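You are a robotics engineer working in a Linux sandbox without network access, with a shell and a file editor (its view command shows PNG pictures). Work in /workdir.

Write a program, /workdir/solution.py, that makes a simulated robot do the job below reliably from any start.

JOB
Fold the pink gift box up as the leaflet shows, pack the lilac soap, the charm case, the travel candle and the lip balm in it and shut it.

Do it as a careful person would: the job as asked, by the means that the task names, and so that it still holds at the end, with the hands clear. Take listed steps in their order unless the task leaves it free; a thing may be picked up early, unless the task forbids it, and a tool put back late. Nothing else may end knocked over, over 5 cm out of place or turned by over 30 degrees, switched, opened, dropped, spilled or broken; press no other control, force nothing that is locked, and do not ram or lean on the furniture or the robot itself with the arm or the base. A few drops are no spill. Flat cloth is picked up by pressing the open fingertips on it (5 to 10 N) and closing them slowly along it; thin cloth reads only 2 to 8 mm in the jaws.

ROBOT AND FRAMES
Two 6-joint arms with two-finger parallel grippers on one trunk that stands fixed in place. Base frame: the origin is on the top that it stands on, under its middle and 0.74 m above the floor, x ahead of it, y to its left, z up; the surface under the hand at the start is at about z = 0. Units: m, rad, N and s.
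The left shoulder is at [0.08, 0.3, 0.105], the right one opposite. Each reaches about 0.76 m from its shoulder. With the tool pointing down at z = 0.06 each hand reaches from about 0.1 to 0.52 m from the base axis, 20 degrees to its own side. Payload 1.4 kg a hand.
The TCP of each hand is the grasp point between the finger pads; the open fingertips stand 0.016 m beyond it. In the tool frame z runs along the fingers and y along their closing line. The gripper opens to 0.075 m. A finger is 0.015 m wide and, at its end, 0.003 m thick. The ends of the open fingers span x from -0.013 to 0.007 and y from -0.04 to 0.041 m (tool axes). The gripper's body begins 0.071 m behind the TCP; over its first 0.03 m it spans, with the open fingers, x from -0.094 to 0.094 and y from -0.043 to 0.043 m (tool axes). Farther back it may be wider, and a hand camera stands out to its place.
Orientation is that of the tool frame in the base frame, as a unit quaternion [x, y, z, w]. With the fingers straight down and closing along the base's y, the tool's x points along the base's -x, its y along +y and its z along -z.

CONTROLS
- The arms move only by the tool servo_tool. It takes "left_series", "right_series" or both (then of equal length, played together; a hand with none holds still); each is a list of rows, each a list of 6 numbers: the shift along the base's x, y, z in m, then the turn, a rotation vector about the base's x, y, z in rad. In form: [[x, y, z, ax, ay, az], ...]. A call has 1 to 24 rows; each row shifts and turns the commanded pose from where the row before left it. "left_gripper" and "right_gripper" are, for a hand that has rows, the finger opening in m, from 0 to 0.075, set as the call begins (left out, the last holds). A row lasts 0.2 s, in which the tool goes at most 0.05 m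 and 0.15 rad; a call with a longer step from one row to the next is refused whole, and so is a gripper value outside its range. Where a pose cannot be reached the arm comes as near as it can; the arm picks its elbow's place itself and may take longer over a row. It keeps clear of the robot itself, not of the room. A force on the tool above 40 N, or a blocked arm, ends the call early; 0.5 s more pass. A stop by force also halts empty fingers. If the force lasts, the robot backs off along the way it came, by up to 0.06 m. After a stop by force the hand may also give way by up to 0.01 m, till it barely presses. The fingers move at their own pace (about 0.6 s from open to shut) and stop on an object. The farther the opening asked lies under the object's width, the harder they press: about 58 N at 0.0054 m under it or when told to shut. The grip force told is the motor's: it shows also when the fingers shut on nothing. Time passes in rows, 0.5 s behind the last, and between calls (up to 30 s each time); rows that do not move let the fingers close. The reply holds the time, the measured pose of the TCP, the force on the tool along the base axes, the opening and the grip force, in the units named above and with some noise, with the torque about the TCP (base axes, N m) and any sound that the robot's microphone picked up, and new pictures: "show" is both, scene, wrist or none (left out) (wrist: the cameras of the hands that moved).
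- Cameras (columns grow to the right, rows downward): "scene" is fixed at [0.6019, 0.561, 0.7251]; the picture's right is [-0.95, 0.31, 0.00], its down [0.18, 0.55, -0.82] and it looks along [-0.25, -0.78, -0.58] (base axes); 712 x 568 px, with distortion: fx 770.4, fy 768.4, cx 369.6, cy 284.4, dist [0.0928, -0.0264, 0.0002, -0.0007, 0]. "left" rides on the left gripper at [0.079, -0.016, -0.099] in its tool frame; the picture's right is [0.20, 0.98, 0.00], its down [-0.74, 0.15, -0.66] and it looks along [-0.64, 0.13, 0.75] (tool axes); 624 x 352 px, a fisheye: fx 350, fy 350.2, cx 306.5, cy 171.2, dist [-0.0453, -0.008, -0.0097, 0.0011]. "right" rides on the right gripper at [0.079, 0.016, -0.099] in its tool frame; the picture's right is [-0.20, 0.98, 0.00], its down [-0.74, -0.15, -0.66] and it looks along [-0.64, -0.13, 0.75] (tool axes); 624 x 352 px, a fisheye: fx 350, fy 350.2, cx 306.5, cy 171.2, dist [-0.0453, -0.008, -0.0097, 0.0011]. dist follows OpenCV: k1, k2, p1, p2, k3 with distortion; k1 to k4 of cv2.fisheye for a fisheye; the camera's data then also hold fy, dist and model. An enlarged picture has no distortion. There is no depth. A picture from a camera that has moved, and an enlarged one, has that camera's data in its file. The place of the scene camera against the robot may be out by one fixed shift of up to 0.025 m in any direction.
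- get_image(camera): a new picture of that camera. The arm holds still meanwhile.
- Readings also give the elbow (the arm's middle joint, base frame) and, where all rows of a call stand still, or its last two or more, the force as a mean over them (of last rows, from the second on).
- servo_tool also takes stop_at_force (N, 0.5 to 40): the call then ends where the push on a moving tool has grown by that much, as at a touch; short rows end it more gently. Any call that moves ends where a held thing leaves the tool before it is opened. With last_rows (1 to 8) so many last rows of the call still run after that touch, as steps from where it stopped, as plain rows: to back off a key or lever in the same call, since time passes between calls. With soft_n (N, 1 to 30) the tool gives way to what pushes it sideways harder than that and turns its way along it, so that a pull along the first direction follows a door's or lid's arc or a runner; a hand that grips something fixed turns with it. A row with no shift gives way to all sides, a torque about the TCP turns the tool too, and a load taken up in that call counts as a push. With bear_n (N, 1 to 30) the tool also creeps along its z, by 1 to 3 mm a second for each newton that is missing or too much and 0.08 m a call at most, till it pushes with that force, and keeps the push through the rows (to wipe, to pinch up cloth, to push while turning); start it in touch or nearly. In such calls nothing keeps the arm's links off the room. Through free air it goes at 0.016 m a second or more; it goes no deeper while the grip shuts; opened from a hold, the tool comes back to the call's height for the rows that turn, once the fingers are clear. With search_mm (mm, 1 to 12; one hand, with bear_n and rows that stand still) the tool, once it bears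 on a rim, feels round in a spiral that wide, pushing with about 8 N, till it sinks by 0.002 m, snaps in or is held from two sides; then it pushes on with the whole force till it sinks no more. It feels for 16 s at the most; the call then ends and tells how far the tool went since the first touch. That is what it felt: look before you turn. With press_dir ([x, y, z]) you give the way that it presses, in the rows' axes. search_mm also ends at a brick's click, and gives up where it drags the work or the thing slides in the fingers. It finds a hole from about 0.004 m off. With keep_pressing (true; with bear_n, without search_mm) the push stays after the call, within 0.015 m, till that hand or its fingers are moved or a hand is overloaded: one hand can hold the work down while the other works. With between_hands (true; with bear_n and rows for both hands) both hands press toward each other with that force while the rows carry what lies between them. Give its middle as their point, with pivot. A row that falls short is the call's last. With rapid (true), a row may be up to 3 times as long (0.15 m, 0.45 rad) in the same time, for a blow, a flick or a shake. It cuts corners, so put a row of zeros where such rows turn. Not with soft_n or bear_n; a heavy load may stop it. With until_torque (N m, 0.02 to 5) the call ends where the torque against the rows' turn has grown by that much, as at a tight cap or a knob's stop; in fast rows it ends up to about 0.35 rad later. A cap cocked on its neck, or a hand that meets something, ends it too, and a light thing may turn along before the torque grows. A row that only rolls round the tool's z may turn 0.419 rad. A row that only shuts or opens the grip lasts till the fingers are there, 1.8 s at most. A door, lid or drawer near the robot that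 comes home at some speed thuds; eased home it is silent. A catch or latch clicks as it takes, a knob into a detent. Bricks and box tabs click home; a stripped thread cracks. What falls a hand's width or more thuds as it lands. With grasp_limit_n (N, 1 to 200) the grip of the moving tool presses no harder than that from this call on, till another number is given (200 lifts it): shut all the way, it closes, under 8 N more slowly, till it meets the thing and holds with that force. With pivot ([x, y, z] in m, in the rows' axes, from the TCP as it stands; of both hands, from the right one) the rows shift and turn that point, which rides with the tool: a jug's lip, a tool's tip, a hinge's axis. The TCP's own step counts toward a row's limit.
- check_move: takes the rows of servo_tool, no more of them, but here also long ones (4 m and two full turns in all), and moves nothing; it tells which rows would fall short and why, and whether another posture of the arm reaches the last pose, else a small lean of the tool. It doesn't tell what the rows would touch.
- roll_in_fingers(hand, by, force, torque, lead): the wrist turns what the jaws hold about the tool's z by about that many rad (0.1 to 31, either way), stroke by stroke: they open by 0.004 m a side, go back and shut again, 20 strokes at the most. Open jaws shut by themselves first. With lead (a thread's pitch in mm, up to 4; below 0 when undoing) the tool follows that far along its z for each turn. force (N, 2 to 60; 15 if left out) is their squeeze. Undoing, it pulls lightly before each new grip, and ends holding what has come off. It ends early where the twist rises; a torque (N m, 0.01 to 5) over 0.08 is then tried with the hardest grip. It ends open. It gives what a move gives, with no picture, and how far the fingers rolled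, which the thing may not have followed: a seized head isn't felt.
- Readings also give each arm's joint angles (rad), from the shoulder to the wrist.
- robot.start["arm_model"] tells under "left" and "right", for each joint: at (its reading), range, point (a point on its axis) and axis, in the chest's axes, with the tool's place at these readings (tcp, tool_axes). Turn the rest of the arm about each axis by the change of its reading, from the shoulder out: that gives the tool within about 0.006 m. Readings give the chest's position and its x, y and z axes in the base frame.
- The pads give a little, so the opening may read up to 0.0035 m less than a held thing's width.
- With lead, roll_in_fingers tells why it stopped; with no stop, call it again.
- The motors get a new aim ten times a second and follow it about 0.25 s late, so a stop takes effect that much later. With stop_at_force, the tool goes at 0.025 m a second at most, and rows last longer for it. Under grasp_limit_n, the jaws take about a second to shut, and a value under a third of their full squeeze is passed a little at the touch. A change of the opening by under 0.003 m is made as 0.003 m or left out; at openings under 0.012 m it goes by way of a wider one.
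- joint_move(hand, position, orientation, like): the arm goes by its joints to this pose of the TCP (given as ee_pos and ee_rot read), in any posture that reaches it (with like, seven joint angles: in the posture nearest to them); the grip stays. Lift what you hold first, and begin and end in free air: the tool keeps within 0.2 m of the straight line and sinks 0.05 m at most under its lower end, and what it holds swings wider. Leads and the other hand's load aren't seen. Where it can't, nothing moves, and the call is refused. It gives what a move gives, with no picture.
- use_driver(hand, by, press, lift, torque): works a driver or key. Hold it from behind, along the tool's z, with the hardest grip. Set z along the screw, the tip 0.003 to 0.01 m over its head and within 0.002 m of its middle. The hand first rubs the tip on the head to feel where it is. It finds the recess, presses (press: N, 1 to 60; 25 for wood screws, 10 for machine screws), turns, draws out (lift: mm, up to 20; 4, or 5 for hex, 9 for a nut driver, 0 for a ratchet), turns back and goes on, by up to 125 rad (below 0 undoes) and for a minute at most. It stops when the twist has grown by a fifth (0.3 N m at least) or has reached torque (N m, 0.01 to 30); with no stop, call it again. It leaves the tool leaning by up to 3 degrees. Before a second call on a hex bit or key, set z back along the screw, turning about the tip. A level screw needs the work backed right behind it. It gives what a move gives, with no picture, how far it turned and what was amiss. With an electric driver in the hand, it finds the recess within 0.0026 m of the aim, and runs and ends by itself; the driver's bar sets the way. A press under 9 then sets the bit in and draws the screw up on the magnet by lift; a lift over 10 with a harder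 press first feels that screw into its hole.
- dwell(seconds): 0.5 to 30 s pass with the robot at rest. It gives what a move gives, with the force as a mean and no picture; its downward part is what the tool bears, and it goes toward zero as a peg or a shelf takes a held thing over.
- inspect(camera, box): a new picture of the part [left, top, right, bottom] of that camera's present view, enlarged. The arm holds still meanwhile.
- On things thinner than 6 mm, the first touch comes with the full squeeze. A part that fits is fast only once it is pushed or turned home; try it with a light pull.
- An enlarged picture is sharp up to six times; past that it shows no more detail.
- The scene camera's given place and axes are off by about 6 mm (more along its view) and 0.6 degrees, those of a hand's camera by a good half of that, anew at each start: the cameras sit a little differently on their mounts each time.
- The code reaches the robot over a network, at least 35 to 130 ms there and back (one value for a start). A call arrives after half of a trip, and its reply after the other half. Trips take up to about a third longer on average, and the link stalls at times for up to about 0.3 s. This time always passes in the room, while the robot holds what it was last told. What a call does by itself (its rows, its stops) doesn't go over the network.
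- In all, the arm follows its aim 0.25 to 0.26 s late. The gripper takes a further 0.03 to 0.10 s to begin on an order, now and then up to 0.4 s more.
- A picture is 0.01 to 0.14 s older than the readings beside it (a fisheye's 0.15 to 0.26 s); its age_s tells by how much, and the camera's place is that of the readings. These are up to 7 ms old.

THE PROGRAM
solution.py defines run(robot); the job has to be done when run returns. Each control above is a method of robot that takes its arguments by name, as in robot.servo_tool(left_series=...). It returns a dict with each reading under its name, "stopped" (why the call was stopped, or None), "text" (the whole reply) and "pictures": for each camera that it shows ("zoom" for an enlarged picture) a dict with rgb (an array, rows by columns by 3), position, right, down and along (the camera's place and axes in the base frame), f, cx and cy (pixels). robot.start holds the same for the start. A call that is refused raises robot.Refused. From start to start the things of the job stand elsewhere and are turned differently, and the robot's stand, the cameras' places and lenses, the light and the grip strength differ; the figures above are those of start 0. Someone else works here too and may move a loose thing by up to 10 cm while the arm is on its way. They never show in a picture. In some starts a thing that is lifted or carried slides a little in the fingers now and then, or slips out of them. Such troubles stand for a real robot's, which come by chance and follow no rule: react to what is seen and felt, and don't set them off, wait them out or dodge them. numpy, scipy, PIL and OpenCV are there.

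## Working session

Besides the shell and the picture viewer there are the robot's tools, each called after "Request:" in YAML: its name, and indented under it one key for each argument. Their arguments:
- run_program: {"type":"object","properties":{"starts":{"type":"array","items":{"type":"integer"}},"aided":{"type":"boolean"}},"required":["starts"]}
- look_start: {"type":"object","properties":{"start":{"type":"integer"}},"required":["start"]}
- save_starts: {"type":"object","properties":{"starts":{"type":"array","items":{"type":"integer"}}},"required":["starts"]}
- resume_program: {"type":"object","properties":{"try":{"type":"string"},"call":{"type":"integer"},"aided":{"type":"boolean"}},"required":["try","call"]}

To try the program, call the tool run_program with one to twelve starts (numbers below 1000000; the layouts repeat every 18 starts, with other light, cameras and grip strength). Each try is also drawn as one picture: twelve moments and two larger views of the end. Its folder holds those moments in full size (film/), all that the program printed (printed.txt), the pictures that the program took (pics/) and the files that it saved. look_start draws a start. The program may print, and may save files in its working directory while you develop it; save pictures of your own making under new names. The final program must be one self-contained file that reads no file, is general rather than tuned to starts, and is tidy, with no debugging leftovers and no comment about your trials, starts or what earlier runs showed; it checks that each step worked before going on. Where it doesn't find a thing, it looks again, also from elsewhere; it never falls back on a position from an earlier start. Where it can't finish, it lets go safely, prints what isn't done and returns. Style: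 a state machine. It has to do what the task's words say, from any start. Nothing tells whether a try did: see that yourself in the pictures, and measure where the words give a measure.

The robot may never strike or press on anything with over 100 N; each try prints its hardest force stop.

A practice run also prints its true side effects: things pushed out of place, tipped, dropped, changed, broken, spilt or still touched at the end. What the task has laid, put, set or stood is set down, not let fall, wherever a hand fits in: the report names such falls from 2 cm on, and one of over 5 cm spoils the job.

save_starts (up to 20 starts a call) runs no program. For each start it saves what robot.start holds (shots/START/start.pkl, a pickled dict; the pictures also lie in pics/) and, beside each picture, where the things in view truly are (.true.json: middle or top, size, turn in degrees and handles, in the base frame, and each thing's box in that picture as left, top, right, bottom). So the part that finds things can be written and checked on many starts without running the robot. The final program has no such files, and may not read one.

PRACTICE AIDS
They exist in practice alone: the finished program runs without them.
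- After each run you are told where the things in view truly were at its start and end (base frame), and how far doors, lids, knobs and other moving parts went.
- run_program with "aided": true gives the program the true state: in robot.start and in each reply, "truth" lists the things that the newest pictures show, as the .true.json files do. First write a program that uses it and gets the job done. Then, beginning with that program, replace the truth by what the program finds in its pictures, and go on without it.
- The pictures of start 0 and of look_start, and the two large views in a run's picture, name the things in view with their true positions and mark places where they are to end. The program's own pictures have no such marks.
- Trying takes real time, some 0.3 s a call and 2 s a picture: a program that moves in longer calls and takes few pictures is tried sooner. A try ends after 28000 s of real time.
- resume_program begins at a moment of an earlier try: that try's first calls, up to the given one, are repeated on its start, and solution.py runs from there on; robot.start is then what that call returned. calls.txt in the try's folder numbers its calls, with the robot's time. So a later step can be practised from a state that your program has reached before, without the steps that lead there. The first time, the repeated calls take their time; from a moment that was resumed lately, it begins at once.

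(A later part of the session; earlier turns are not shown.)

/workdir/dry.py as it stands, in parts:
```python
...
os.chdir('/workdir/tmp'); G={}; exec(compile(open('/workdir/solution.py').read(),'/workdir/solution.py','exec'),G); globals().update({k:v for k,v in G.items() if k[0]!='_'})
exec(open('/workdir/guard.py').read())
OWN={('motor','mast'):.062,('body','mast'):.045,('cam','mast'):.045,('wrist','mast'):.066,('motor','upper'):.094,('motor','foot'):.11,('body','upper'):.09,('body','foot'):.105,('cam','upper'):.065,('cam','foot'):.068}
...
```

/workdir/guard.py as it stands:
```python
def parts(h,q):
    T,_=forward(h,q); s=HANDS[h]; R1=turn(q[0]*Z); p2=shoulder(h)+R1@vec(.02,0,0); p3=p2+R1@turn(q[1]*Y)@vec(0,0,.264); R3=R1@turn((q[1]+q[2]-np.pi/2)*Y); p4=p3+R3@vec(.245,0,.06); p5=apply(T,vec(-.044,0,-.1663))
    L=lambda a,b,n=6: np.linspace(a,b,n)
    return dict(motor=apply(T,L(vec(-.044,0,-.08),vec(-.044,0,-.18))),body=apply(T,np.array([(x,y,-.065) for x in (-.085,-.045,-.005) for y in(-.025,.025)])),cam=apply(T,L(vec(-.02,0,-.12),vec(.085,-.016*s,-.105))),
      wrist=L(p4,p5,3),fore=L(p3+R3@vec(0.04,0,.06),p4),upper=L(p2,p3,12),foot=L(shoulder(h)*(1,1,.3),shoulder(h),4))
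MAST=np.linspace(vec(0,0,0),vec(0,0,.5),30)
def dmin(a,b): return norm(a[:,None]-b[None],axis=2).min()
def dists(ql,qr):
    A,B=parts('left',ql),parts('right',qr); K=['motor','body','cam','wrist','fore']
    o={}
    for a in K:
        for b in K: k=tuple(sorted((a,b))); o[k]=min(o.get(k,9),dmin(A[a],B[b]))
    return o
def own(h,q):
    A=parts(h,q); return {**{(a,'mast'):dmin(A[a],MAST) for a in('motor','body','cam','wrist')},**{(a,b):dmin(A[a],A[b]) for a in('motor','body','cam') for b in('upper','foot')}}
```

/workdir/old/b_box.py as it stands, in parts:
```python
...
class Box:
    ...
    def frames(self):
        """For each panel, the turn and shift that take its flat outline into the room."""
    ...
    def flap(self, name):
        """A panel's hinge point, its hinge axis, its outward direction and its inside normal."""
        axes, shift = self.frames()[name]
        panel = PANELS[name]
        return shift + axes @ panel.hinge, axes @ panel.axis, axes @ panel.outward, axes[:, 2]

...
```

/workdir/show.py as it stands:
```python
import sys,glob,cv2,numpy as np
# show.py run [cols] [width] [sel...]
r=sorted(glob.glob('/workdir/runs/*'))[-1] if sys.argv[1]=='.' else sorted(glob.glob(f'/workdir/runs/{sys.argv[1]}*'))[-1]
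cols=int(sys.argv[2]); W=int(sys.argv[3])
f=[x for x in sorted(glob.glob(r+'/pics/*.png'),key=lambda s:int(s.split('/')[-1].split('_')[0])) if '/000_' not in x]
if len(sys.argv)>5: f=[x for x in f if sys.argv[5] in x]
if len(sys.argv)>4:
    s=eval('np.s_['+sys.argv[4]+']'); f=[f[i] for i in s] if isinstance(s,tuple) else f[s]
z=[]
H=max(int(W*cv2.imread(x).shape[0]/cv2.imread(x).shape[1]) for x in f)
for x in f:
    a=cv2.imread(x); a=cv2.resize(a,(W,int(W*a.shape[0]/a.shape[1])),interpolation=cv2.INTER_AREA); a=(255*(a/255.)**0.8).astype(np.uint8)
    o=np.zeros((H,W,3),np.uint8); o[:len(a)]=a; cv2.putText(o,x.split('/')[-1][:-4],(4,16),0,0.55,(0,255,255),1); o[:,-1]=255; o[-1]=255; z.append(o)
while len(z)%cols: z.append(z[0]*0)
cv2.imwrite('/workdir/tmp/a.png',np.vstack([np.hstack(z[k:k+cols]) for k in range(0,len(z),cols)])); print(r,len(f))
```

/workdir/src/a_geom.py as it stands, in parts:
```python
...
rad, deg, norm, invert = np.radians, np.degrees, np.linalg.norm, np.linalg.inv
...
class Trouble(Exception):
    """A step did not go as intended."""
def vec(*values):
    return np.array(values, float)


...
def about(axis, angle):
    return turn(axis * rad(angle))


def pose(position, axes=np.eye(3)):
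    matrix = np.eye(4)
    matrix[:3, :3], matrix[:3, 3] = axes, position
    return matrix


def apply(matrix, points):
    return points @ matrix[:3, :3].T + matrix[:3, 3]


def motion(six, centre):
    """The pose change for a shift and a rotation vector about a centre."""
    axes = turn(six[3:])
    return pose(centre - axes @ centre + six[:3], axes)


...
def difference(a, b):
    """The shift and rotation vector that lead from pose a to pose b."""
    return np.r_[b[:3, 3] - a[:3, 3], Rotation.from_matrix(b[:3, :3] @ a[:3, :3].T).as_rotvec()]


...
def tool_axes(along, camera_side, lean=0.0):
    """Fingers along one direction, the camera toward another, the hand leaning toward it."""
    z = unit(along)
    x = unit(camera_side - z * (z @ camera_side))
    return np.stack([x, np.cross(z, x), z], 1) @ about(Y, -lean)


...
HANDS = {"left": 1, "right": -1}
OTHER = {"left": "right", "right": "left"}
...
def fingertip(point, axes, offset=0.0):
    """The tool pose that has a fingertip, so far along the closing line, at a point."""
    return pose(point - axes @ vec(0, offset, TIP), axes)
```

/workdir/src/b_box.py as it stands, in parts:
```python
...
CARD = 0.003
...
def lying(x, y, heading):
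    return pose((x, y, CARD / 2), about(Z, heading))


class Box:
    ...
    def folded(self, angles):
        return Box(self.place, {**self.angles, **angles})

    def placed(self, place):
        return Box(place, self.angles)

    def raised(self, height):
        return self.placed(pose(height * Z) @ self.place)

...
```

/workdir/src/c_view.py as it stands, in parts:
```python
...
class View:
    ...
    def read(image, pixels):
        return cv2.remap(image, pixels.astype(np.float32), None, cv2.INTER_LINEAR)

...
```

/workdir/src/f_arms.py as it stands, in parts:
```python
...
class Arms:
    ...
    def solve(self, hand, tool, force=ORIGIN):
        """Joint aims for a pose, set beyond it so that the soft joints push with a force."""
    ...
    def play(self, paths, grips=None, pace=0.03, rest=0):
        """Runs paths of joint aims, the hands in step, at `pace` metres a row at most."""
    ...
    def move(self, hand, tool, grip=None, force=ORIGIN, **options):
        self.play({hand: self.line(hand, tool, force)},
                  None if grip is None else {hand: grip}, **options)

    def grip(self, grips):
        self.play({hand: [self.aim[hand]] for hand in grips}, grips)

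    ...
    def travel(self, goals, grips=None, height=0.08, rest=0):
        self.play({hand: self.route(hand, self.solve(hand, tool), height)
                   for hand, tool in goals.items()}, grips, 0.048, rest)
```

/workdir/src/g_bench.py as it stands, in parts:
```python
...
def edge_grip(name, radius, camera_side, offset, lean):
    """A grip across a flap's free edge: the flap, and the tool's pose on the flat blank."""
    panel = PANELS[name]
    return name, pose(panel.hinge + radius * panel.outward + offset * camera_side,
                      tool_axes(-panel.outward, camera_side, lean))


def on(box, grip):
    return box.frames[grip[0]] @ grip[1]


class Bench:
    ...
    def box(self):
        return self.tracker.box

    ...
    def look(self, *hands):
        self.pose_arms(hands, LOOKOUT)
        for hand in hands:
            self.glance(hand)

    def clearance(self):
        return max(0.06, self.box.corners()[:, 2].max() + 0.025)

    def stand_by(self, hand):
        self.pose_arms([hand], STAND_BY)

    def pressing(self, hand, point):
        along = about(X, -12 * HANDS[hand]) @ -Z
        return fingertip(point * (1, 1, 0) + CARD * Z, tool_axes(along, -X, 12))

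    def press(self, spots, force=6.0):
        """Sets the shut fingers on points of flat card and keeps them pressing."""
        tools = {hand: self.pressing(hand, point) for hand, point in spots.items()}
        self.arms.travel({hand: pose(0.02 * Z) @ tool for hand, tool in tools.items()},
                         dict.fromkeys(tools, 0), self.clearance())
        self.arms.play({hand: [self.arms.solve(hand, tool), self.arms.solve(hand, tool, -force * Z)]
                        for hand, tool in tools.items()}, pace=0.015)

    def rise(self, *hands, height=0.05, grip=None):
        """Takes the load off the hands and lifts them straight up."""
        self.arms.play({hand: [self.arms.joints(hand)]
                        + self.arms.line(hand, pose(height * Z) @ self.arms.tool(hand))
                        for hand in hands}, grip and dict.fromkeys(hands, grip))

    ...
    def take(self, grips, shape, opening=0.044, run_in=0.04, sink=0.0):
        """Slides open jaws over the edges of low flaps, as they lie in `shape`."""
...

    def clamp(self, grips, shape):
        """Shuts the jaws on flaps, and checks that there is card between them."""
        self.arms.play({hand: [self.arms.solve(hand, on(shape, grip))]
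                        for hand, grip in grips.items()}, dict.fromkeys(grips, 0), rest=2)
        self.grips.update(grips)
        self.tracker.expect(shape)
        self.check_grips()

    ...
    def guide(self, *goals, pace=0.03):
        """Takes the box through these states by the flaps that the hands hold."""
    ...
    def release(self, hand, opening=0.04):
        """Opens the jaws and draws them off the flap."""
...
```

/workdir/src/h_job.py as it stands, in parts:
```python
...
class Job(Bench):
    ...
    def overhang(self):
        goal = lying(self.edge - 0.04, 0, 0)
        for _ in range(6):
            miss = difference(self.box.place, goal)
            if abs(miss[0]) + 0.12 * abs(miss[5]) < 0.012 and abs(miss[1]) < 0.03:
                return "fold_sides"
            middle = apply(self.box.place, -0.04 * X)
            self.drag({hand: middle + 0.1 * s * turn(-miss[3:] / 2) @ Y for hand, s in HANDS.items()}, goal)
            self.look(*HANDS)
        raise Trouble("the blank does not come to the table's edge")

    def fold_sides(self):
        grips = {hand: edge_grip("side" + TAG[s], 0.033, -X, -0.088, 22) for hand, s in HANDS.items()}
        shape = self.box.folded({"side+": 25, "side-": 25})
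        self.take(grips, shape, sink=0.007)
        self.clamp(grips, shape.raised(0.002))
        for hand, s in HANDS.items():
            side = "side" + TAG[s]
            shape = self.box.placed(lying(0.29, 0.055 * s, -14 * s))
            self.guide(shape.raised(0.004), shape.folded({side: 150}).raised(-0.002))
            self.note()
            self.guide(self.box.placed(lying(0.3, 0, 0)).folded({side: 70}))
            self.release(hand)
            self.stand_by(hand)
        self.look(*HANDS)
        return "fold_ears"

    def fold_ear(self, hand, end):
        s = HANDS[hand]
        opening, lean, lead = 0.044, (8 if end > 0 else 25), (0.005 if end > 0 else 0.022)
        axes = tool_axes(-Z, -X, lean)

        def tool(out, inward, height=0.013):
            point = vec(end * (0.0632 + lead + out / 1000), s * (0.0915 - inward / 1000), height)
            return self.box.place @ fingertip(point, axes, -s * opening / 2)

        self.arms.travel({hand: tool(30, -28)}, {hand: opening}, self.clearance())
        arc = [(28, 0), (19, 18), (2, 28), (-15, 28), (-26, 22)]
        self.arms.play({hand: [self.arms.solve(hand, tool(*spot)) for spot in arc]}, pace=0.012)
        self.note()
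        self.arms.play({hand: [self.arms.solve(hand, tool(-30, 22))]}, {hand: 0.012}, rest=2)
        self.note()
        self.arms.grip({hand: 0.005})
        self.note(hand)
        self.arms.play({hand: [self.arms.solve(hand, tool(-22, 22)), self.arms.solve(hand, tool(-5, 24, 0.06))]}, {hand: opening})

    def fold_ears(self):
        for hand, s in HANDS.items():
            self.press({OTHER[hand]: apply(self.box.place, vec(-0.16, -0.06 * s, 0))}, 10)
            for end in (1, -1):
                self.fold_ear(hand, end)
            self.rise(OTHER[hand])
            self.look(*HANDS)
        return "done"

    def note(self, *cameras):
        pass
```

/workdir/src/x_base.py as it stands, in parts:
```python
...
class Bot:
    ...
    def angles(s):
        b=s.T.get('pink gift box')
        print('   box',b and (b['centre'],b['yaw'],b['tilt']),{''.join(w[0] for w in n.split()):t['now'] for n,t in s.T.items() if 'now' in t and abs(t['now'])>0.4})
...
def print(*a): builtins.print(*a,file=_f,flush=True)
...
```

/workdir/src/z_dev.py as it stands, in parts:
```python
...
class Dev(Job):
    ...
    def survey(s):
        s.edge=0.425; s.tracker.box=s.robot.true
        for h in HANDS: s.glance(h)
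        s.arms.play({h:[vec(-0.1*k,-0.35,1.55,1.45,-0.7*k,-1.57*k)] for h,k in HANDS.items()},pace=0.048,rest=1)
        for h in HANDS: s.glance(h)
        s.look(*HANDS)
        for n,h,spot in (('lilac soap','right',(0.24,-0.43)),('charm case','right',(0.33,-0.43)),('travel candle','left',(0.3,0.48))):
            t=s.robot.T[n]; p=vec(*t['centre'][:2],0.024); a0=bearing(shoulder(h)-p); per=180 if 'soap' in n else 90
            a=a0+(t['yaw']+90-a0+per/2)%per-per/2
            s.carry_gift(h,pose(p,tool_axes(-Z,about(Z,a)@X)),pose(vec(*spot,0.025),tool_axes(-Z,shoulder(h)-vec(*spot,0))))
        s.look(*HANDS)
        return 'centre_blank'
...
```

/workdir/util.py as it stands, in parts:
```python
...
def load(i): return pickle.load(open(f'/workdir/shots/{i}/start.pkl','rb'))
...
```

View /workdir/tmp/a.png

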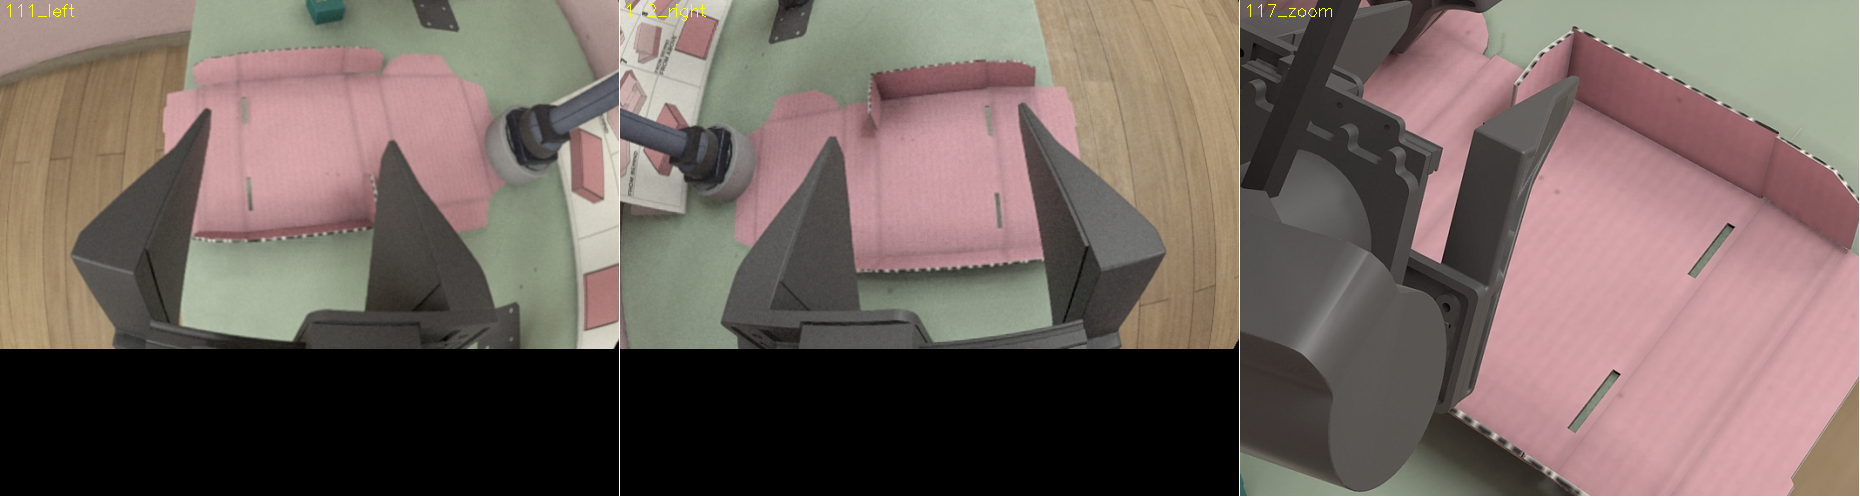

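```bash
cd /workdir && python3 - <<'E'
import pickle
L=pickle.load(open('runs/025_start15/log.pkl','rb')); o=None
for n,name,k,r in L['log']:
    for t in r.get('truth') or []:
        if t['name']=='charm case' and t['centre']!=o: o=t['centre']; print(n,o)
s=open('src/h_job.py').read()
a=s.index('    def fold_ear('); b=s.index('    def note(')
s=s[:a]+'''    def fold_ear(self, hand, end):
        s = HANDS[hand]
        opening, lean, lead = 0.044, (8 if end > 0 else 25), (0.005 if end > 0 else 0.019)

        def tool(out, inward, tilt, height=0.02):
            point = vec(end * (0.0632 + lead + out / 1000), s * (0.0915 - inward / 1000), height)
            axes = about(X, -s * tilt) @ tool_axes(-Z, -X, lean)
            return self.box.place @ fingertip(point, axes, -s * opening / 2)

        def sweep(*spots):
            return {hand: [self.arms.solve(hand, tool(*spot)) for spot in spots]}

        self.arms.travel({hand: tool(34, -27, 18)}, {hand: opening}, self.clearance())
        self.arms.play(sweep((33, -4, 18), (22, 17, 18), (3, 27, 16), (-15, 26, 14), (-27, 18, 12)), pace=0.012)
        self.note()
        self.arms.play(sweep((-30, 17, 12)), {hand: 0.012}, rest=1)
        if end < 0:
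            self.arms.grip({hand: 0.005})
        self.note()
        self.arms.play(sweep((-22, 18, 12), (-5, 22, 12, 0.06)), {hand: opening})

    def fold_ears(self):
        for hand, s in HANDS.items():
            self.press({OTHER[hand]: apply(self.box.place, vec(-0.145, -0.075 * s, 0))}, 10)
            for end in (1, -1):
                self.fold_ear(hand, end)
            self.rise(OTHER[hand])
            self.look(*HANDS)
        return "raise_front"

    def raise_front(self):
        wall = edge_grip("side-", 0.033, -X, 0.005, 10)
        self.take_from_above("right", wall)
        flat = self.box.placed(lying(0.28, 0.04, 90)).folded({"side-": 86})
        tipped = flat.placed(flat.place @ motion(vec(0, 0, 0, rad(-14), 0, 0), 0.11 * Y)).folded({"side-": 78})
        self.guide(flat.raised(0.004), tipped)
        self.note('zoom')
        grips = {"left": edge_grip("inner", 0.03, Y, 0.0, 20)}
        shape = flat.folded({"front": 25})
        self.take(grips, shape, run_in=0.05)
        self.note('left')
        self.guide(flat)
        self.clamp(grips, shape)
        self.note()
        self.release("right")
        self.stand_by("right")
        self.guide(self.box.folded({"front": 90}))
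        self.note('zoom')
        self.guide(self.box.folded({"front": 45}))
        self.release("left")
        self.look(*HANDS)
        return "roll_front"

    def roll_front(self):
        hand, opening = "left", 0.05
        self.press({"right": apply(self.box.place, vec(-0.14, 0, 0))}, 12)
        axes = self.box.place[:3, :3] @ tool_axes(-Z, Y, 5)

        def tool(front, roll, gap=0.0):
            frame = self.box.folded({"front": front, "top": roll / 2, "inner": roll / 2}).frames["inner"]
            if roll:
                point = apply(frame, vec(0.142, 0.005, -CARD / 2))
            else:
                point = apply(frame, vec(0.157, 0.005, -CARD / 2)) - 0.015 * Z
            return fingertip(point, axes, np.sign(axes[:, 1] @ -self.box.place[:3, 0]) * (opening / 2 + gap + (0.003 if roll < 90 else 0))), frame[:3, 2]

        def push(front, roll):
            place, normal = tool(front, roll)
            return self.arms.solve(hand, place, (1.5 * normal if not roll else 5 * normal if roll < 90 else -6 * Z))

        start = self.box.angles["front"]
        self.arms.travel({hand: tool(start, 0, 0.012)[0]}, {hand: opening}, self.clearance())
        self.arms.play({hand: [push(a, 0) for a in np.linspace(start, 90, 5)]}, pace=0.02)
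        self.note('zoom')
        for rolls in ((15, 30, 45), (60, 75, 90), (105, 120)):
            self.arms.play({hand: [push(90, a) for a in rolls]}, pace=0.012)
            self.note('zoom', tag=np.round(difference(tool(90, rolls[-1])[0], self.arms.tool(hand))[:3] * 1e3))
        for width, height, force in ((0.03, 0.04, 4), (0.016, 0.035, 2), (0.007, 0.035, 0)):
            self.arms.play({hand: [self.arms.solve(hand, pose(apply(self.box.place, vec(0.0633, 0.005, height)), axes), -force * Z)]}, {hand: width}, rest=2)
            self.note('zoom')
        self.arms.grip({hand: 0.04})
        self.note()
        self.rise(*HANDS)
        self.look(*HANDS)
        return "done"

'''+s[b:]
s=s.replace("goal = lying(self.edge - 0.04, 0, 0)","goal = lying(self.edge - 0.022, 0, 0)").replace("abs(miss[0]) + 0.12 * abs(miss[5]) < 0.012","abs(miss[0]) + 0.12 * abs(miss[5]) < 0.028").replace("lying(0.3, 0, 0)","lying(0.32, 0, 0)")
open('src/h_job.py','w').write(s)
s=open('src/g_bench.py').read()
s=s.replace("tool_axes(along, -X, 12))","tool_axes(along, about(Z, -15 * HANDS[hand]) @ -X, 10))")
s=s.replace('''    def clamp(''','''    def take_from_above(self, hand, grip, opening=0.04):
        """Grips an upright flap."""
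        tool = on(self.box, grip)
        self.arms.travel({hand: tool @ pose(-0.05 * Z)}, {hand: opening}, self.clearance())
        self.arms.move(hand, tool, pace=0.02)
        self.clamp({hand: grip}, self.box)

    def clamp(''')
open('src/g_bench.py','w').write(s)
s=open('guard.py').read()
s=s.replace("MAST=np.linspace(vec(0,0,0),vec(0,0,.5),30)","MAST=np.r_[np.linspace(vec(0,0,0),vec(0,0,.5),30),[vec(.035*np.cos(a),.035*np.sin(a),z) for a in range(7) for z in (0.02,.06,.1)]]")
open('guard.py','w').write(s)
E
./mkdev from=025:fold_ears && python3 dry.py
```

```text
1 [0.198, -0.108, 0.015]
17 [0.232, -0.185, 0.015]
65 [0.241, -0.221, 0.015]
resume 025_start15 call 72
== fold_ears call 73 t 0 (285,-7,2) h6 s+71 s-71
   warn ['fold_ear'] {('left', ('cam', 'mast')): 0.042}
   warn ['press'] {('left', ('cam', 'mast')): 0.045}
== raise_front call 99 t 56 (285,-7,2) h6 s+71 s-71
   warn ['guide'] {('body', 'wrist'): 0.014, ('body', 'motor'): 0.025, ('cam', 'wrist'): 0.024}
== roll_front call 115 t 87 (285,-7,2) h6 s+71 s-71
== END done call 128 t 111 (285,-7,2) h6 s+71 s-71
```

```bash
cd /workdir && sed -i 's/^        self.take_from_above("right", wall)/        self.stand_by("left")\n&/' src/h_job.py && ./mkdev from=025:fold_sides && python3 dry.py
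```

```text
resume 025_start15 call 54
== fold_sides call 55 t 0 (379,3,2) h3 
   warn ['guide'] {('body', 'motor'): 0.017, ('body', 'wrist'): 0.014}
== fold_ears call 69 t 32 (379,3,2) h3 
== raise_front call 95 t 87 (379,3,2) h3 
== roll_front call 112 t 121 (379,3,2) h3 
== END done call 125 t 145 (379,3,2) h3 
```

Request:
resume_program:
  try: "025_start15"
  call: 54
  aided: true

```text
start 15: the program ran to its end; ended at 227 s after 78 calls; force stops 1, the hardest at 40 N; side effects: pamper box lid is still touched; picture: runs/026_start15/film.png
truly, at the start (base frame, m): pink gift box middle [0.198, 0.074, 0.002], turned 91.0 degrees; lilac soap middle [0.235, -0.197, 0.013], turned -100.0 degrees; pink gift box inside top [0.197, 0.074, 0.003], turned 91.0 degrees; charm case middle [0.198, -0.108, 0.015], turned -169.0 degrees; travel candle middle [0.369, 0.265, 0.014], turned 104.0 degrees; lip balm middle [0.21, 0.448, 0.012], turned -155.0 degrees; pink gift box right front ear middle [0.286, 0.189, 0.002], turned to -0.0 degrees (shut 90.0, open 0.0); pink gift box inner wall middle [0.336, 0.078, 0.002], turned to 0.0 degrees (shut 90.0, open 0.0); pink gift box right side middle [0.196, 0.187, 0.002], turned to 0.0 degrees (shut 90.0, open 0.0); pink gift box wall top middle [0.311, 0.077, 0.002], turned to -0.0 degrees (shut 90.0, open 0.0); pink gift box front wall middle [0.287, 0.076, 0.002], turned to -0.0 degrees (shut 90.0, open 0.0); pink gift box left front ear middle [0.291, -0.036, 0.002], turned to -0.0 degrees (shut 90.0, open 0.0); pink gift box right back ear middle [0.108, 0.185, 0.002], turned to 0.0 degrees (shut 90.0, open 0.0); pink gift box left side middle [0.201, -0.039, 0.002], turned to 0.0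 degrees (shut 90.0, open 0.0); pink gift box back wall middle [0.11, 0.072, 0.002], turned to -0.0 degrees (shut 90.0, open 0.0); pink gift box left back ear middle [0.113, -0.041, 0.002], turned to 0.0 degrees (shut 90.0, open 0.0)
truly, at the end (base frame, m): pink gift box middle [0.274, 0.022, 0.002], turned 180.0 degrees; lilac soap middle [0.245, -0.428, 0.013], turned -126.0 degrees; pink gift box inside top [0.274, 0.021, 0.003], turned 180.0 degrees; charm case middle [0.326, -0.301, 0.015], turned 109.0 degrees; travel candle middle [0.306, 0.473, 0.014], turned 128.0 degrees; lip balm middle [0.21, 0.448, 0.012], turned -155.0 degrees; pink gift box lid middle [0.273, -0.149, 0.002], turned to 0.0 degrees (shut 90.0, open 0.0); pink gift box inner wall middle [0.274, 0.157, 0.016], turned to 20.0 degrees (shut 90.0, open 0.0); pink gift box back wall middle [0.274, -0.066, 0.002], turned to -0.0 degrees (shut 90.0, open 0.0); pink gift box wall top middle [0.274, 0.135, 0.005], turned to 7.7 degrees (shut 90.0, open 0.0); pink gift box lid flap middle [0.273, -0.228, 0.002], turned to 0.1 degrees (shut 90.0, open 0.0); pink gift box right lid wing middle [0.17, -0.151, 0.002], turned to 0.3 degrees (shut 90.0, open 0.0); pink gift box front wall middle [0.274, 0.111, 0.003], turned to 3.1 degrees (shut 90.0, open 0.0); pink gift box left lid wing middle [0.376, -0.152, 0.002], turned to 1.4 degrees (shut 90.0, open 0.0); pink gift box left back ear middle [0.349, -0.041, 0.029], turned to 90.9 degrees (shut 90.0, open 0.0); pink gift box right back ear middle [0.175, -0.065, 0.022], turned to -0.4 degrees (shut 90.0, open 0.0)
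truly, parts that move: pink gift box right front ear turns from 90 (shut) to 0 (open) degrees: -0 at the start, -3 to 158.4 on the way, 80.4 at the end; pink gift box inner wall turns from 90 (shut) to 0 (open) degrees: 0 at the start, 0 to 44.8 on the way, 20 at the end; pink gift box right side turns from 90 (shut) to 0 (open) degrees: 0 at the start, 0 to 137.5 on the way, 71.5 at the end; pink gift box wall top turns from 90 (shut) to 0 (open) degrees: -0 at the start, -0 to 21.7 on the way, 7.7 at the end; pink gift box front wall turns from 90 (shut) to 0 (open) degrees: -0 at the start, -0.3 to 15.4 on the way, 3.1 at the end; pink gift box left front ear turns from 90 (shut) to 0 (open) degrees: -0 at the start, -9 to 156.6 on the way, 79.9 at the end; pink gift box right back ear turns from 90 (shut) to 0 (open) degrees: 0 at the start, -1.3 to 10.8 on the way, -0.4 at the end; pink gift box left side turns from 90 (shut) to 0 (open) degrees: 0 at the start, 0 to 137.6 on the way, 71.9 at the end
```

```bash
cd /workdir && ./out 200
```

```text
== fold_sides call 55 t 84 (379,3,2) h3 
   61  (291,56,8) h-15 nose-2 roll+2 s+138 fe+=-3 s-27 fe-3 | w 3.6 2.1 F [-2, 6, 8] [1, -1, 2]
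   66  (288,-57,11) h16 nose-2 roll-5 s+71 s-138 fe-=-4 | w 75.0 3.3 F [1, 0, 0] [-1, -5, 8]
== fold_ears call 73 t 118 (298,-15,2) h9 s+71 s-70
   77  (298,-15,2) h9 s+72 fe+128 s-70 | w 44.1 0.0 F [2, -1, 0] [2, 0, 12]
   78  (297,-15,2) h9 s+73 fe+158 s-70 | w 12.0 0.0 F [2, -1, 2] [1, 0, 12]
   81  (308,-28,2) h4 s+88 fe+81 be+11 s-70 | w 44.1 0.0 F [-2, 1, 0] [1, 1, 10]
   83  (309,-30,2) h3 s+75 fe+81 s-70 | w 6.0 0.0 F [-1, 1, 0] [1, 0, 10]
   92  (309,-30,2) h3 s+72 fe+81 s-72 fe-127 | w 0.0 43.8 F [1, 1, 13] [2, 1, 0]
   93  (309,-30,2) h3 s+72 fe+81 s-73 fe-157 | w 0.0 12.0 F [1, 0, 13] [2, 2, -1]
   96  (310,-29,2) h4 s+72 fe+81 s-79 fe-80 be-112 | w 0.0 44.1 F [0, -1, 10] [-2, 0, 0]
   98  (311,-27,2) h4 s+72 fe+81 s-74 fe-80 be-168 | w 0.0 5.1 F [0, 0, 11] [-2, 0, -2]
== raise_front call 103 t 178 (311,-27,2) h4 s+72 fe+80 s-71 fe-80 be-91
   108  (278,33,18) h90 nose-1 roll-9 s+72 fe+80 s-82 fe-80 be-91 | w 74.7 2.1 F [-1, -1, -2] [0, 0, -1]
   114  (278,31,18) h90 nose-1 roll-9 s+72 fe+80 s-82 fe-80 be-91 | w 43.8 2.1 F [2, 4, -1] [2, 1, 0]
   117  (279,33,3) h90 nose+0 roll+1 fr=15 to=6 in=4 s+72 fe+80 s-87 fe-80 be-91 | w 2.1 2.1 F [1, 2, 0] [-2, -2, 2]
   121  (277,-5,13) h89 nose+7 roll+1 fr=15 to=22 in=45 s+72 fe+80 s-72 fe-80 be-91 | w 2.1 75.0 F [0, 2, 0] [2, 0, 1]
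== roll_front call 128 t 217 (274,22,2) h90 fr=3 to=8 in=20 s+72 fe+80 s-72 fe-80 be-91
~~~~~~~~~~~~~^^^^^^^^^^^^^^^^^^^^^^^^^^^^^^^^^^^^^^^^^^^^^^^^^^^^^^^^^^^^^^^^^^^^^
  File "solution.py", line 587, in travel
    self.play({hand: self.route(hand, self.solve(hand, tool), height)
    ~~~~~~~~~^^^^^^^^^^^^^^^^^^^^^^^^^^^^^^^^^^^^^^^^^^^^^^^^^^^^^^^^
               for hand, tool in goals.items()}, grips, 0.048, rest)
               ^^^^^^^^^^^^^^^^^^^^^^^^^^^^^^^^^^^^^^^^^^^^^^^^^^^^^
  File "solution.py", line 539, in play
    raise Trouble(self.reply["stopped"] or "an arm fell short of its path")
<run_path>.Trouble: stopped in row 15 (left hand): the force on the tool passed its limit at 40 N (the readings are from after the stop); the commanded pose is now the measured one

== END roll_front call 131 t 227 (274,22,2) h90 fr=3 to=8 in=20 s+72 fe+80 s-72 fe-80 be-91
```

```bash
cd /workdir && python3 - <<'E'
s=open('src/h_job.py').read()
s=s.replace("else 0.019)","else 0.01)").replace("rad(-14)","rad(-18)").replace('''{"side-": 78}''','''{"side-": 75}''')
s=s.replace('''        self.stand_by("right")
        self.guide(self.box.folded({"front": 90}))''','''        self.press({"right": apply(self.box.place, -0.125 * X)}, 12)
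        self.guide(self.box.folded({"front": 95}))''')
s=s.replace('''        self.release("left")
        self.look(*HANDS)
        return "roll_front"''','''        self.release("left")
        self.look("left")
        return "roll_front"''').replace('''        self.press({"right": apply(self.box.place, vec(-0.14, 0, 0))}, 12)
''','')
s=s.replace('''        start = self.box.angles["front"]
''','''        start = self.box.angles["front"]
        if start < 30:
            raise Trouble("the front wall is not up")
''')
open('src/h_job.py','w').write(s)
E
head -3 runs/026_start15/calls.txt; tail -2 runs/026_start15/calls.txt;  ./mkdev from=026:fold_ears && python3 dry.py | cut -c1-200 | head
```

```text
1 1.1 s dwell
2 1.2 s get_image
3 1.4 s get_image
131 227.0 s servo_tool
132 227.2 s inspect
resume 026_start15 call 73
== fold_ears call 74 t 0 (298,-15,2) h9 s+71 s-70
   warn ['fold_ear'] {('left', ('cam', 'mast')): 0.043}
   warn ['press', 'travel'] {('left', ('cam', 'mast')): 0.041}
   warn ['press'] {('left', ('cam', 'mast')): 0.032}
== raise_front call 100 t 57 (298,-15,2) h9 s+71 s-70
== roll_front call 118 t 94 (298,-15,2) h9 s+71 s-70
== END done call 129 t 112 (298,-15,2) h9 s+71 s-70
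```

Request:
resume_program:
  try: "026_start15"
  call: 73
  aided: true

```text
start 15: the program ran to its end; ended at 239 s after 75 calls; force stops 0; side effects: none; picture: runs/027_start15/film.png
truly, at the start (base frame, m): pink gift box middle [0.198, 0.074, 0.002], turned 91.0 degrees; lilac soap middle [0.235, -0.197, 0.013], turned -100.0 degrees; pink gift box inside top [0.197, 0.074, 0.003], turned 91.0 degrees; charm case middle [0.198, -0.108, 0.015], turned -169.0 degrees; travel candle middle [0.369, 0.265, 0.014], turned 104.0 degrees; lip balm middle [0.21, 0.448, 0.012], turned -155.0 degrees; pink gift box right front ear middle [0.286, 0.189, 0.002], turned to -0.0 degrees (shut 90.0, open 0.0); pink gift box inner wall middle [0.336, 0.078, 0.002], turned to 0.0 degrees (shut 90.0, open 0.0); pink gift box right side middle [0.196, 0.187, 0.002], turned to 0.0 degrees (shut 90.0, open 0.0); pink gift box wall top middle [0.311, 0.077, 0.002], turned to -0.0 degrees (shut 90.0, open 0.0); pink gift box front wall middle [0.287, 0.076, 0.002], turned to -0.0 degrees (shut 90.0, open 0.0); pink gift box left front ear middle [0.291, -0.036, 0.002], turned to -0.0 degrees (shut 90.0, open 0.0); pink gift box right back ear middle [0.108, 0.185, 0.002], turned to 0.0 degrees (shut 90.0, open 0.0); pink gift box left side middle [0.201, -0.039, 0.002], turned to 0.0 degrees (shut 90.0, open 0.0); pink gift box back wall middle [0.11, 0.072, 0.002], turned to -0.0 degrees (shut 90.0, open 0.0); pink gift box left back ear middle [0.113, -0.041, 0.002], turned to 0.0 degrees (shut 90.0, open 0.0)
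truly, at the end (base frame, m): pink gift box middle [0.283, -0.043, 0.002], turned -179.0 degrees; lilac soap middle [0.245, -0.428, 0.013], turned -126.0 degrees; pink gift box inside top [0.283, -0.045, 0.003], turned -179.0 degrees; charm case middle [0.326, -0.336, 0.015], turned 108.0 degrees; travel candle middle [0.306, 0.473, 0.014], turned 128.0 degrees; lip balm middle [0.21, 0.448, 0.012], turned -155.0 degrees; pink gift box inner wall middle [0.282, 0.06, 0.062], turned to 1.4 degrees (shut 90.0, open 0.0); pink gift box wall top middle [0.282, 0.049, 0.041], turned to 3.9 degrees (shut 90.0, open 0.0); pink gift box left front ear middle [0.362, 0.024, 0.034], turned to 83.0 degrees (shut 90.0, open 0.0); pink gift box left back ear middle [0.378, -0.127, 0.025], turned to 24.7 degrees (shut 90.0, open 0.0); pink gift box front wall middle [0.282, 0.035, 0.02], turned to 57.2 degrees (shut 90.0, open 0.0); pink gift box left side middle [0.386, -0.042, 0.02], turned to 58.6 degrees (shut 90.0, open 0.0); pink gift box right front ear middle [0.202, 0.023, 0.034], turned to 80.9 degrees (shut 90.0, open 0.0); pink gift box back wall middle [0.284, -0.131, 0.002], turned to -0.0 degrees (shut 90.0, open 0.0); pink gift box right side middle [0.18, -0.044, 0.02], turned to 58.1 degrees (shut 90.0, open 0.0); pink gift box right back ear middle [0.181, -0.132, 0.02], turned to -0.1 degrees (shut 90.0, open 0.0)
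truly, parts that move: pink gift box right front ear turns from 90 (shut) to 0 (open) degrees: -0 at the start, -2.2 to 155.4 on the way, 80.9 at the end; pink gift box inner wall turns from 90 (shut) to 0 (open) degrees: 0 at the start, 0 to 13 on the way, 1.4 at the end; pink gift box right side turns from 90 (shut) to 0 (open) degrees: 0 at the start, 0 to 137.4 on the way, 58.1 at the end; pink gift box wall top turns from 90 (shut) to 0 (open) degrees: -0 at the start, -0 to 15.7 on the way, 3.9 at the end; pink gift box front wall turns from 90 (shut) to 0 (open) degrees: -0 at the start, -0.3 to 108.4 on the way, 57.2 at the end; pink gift box left front ear turns from 90 (shut) to 0 (open) degrees: -0 at the start, -9.8 to 160.2 on the way, 83 at the end; pink gift box right back ear turns from 90 (shut) to 0 (open) degrees: 0 at the start, -1.5 to 7.7 on the way, -0.1 at the end; pink gift box left side turns from 90 (shut) to 0 (open) degrees: 0 at the start, 0 to 137.6 on the way, 58.6 at the end
```

```bash
cd /workdir && ./out 200; python3 show.py . 4 480 0: zoom
```

```text
== fold_ears call 74 t 120 (298,-15,2) h9 s+71 s-70
   78  (296,-17,2) h10 s+74 fe+126 s-70 | w 44.1 0.0 F [3, -1, 0] [1, -1, 12]
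   79  (296,-17,2) h10 s+72 fe+155 s-70 | w 12.0 0.0 F [3, -1, 0] [1, 0, 13]
   82  (304,-25,2) h6 s+82 fe+79 be+8 s-70 | w 44.1 0.0 F [-2, 2, 4] [1, 1, 8]
   84  (306,-28,2) h5 s+73 fe+79 s-70 | w 5.7 0.0 F [-2, 1, -1] [1, 0, 11]
   93  (306,-28,2) h5 s+72 fe+79 s-72 fe-128 | w 0.0 43.8 F [0, 2, 12] [3, 0, 0]
   94  (306,-28,2) h5 s+72 fe+79 s-70 fe-160 | w 0.0 12.0 F [0, 1, 12] [3, 1, 1]
   97  (317,-6,2) h14 s+72 fe+79 s-79 fe-82 be-49 | w 0.0 44.1 F [1, 0, 10] [-3, -2, -1]
   99  (318,-4,2) h15 s+72 fe+79 s-72 fe-82 be-25 | w 0.0 6.0 F [1, 0, 11] [0, 0, 0]
== raise_front call 104 t 177 (319,-3,2) h15 s+71 fe+79 s-72 fe-82 be-25
   109  (276,33,27) h90 nose-1 roll-13 s+71 fe+79 s-79 fe-82 be-25 | w 75.0 2.1 F [-2, 1, -1] [1, 2, 0]
   113  (276,33,27) h90 nose-1 roll-13 s+71 fe+79 s-79 fe-82 be-25 | w 44.1 2.1 F [2, 2, 0] [1, 1, 0]
   116  (275,32,4) h91 nose-0 roll+1 fr=14 to=7 in=5 s+71 fe+79 s-86 fe-82 be-25 | w 2.1 2.1 F [1, 0, 1] [-2, -3, 2]
   121  (275,30,2) h90 fr=68 to=16 in=13 s+71 fe+81 s-72 fe-82 be-25 | w 2.1 0.0 F [-4, 3, 2] [1, 1, 14]
== roll_front call 127 t 217 (276,31,2) h90 fr=32 to=4 s+70 fe+79 s-72 fe-82 be-25
   129  (276,31,2) h90 fr=82 to=9 in=6 s+70 fe+86 s-72 fe-87 be-25 | w 49.8 0.0 F [0, 3, 0] [0, 1, 13]
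   131 [-3. -3.  2.] (276,31,2) h90 fr=98 to=15 in=9 s+70 fe+117 s-72 fe-120 be-25 | w 49.8 0.0 F [-2, 3, 2] [0, 0, 12]
   133 [-4. 16.  3.] (276,31,2) h90 fr=105 to=8 s+70 fe+142 s-72 fe-144 be-25 | w 49.5 0.0 F [-1, 5, 2] [0, -1, 12]
   135 [-4. 13. 14.] (276,31,2) h90 fr=108 to=7 s+64 fe+149 s-72 fe-151 be-25 | w 49.5 0.0 F [2, 3, 14] [-1, 0, 12]
   137  (276,31,2) h90 fr=103 to=7 in=4 s+62 fe+127 s-72 fe-127 be-25 | w 29.4 0.0 F [0, 3, 4] [-1, 0, 14]
   139  (276,31,2) h90 fr=100 to=8 in=5 s+61 fe+115 s-72 fe-116 be-25 | w 16.2 0.0 F [1, 2, 5] [0, -1, 12]
   141  (276,31,2) h90 fr=99 to=9 in=5 s+61 fe+108 s-72 fe-108 be-25 | w 6.3 0.0 F [0, 1, 1] [0, 0, 12]
   143  (276,30,2) h90 fr=105 to=7 in=4 s+58 fe+127 s-72 fe-128 be-25 | w 39.9 0.0 F [2, 4, 3] [-1, 0, 13]
== END done call 147 t 238 (283,-43,2) h91 fr=57 to=4 s+58 fe+81 s-59 fe-83 be-25
/workdir/runs/027_start15 10
```

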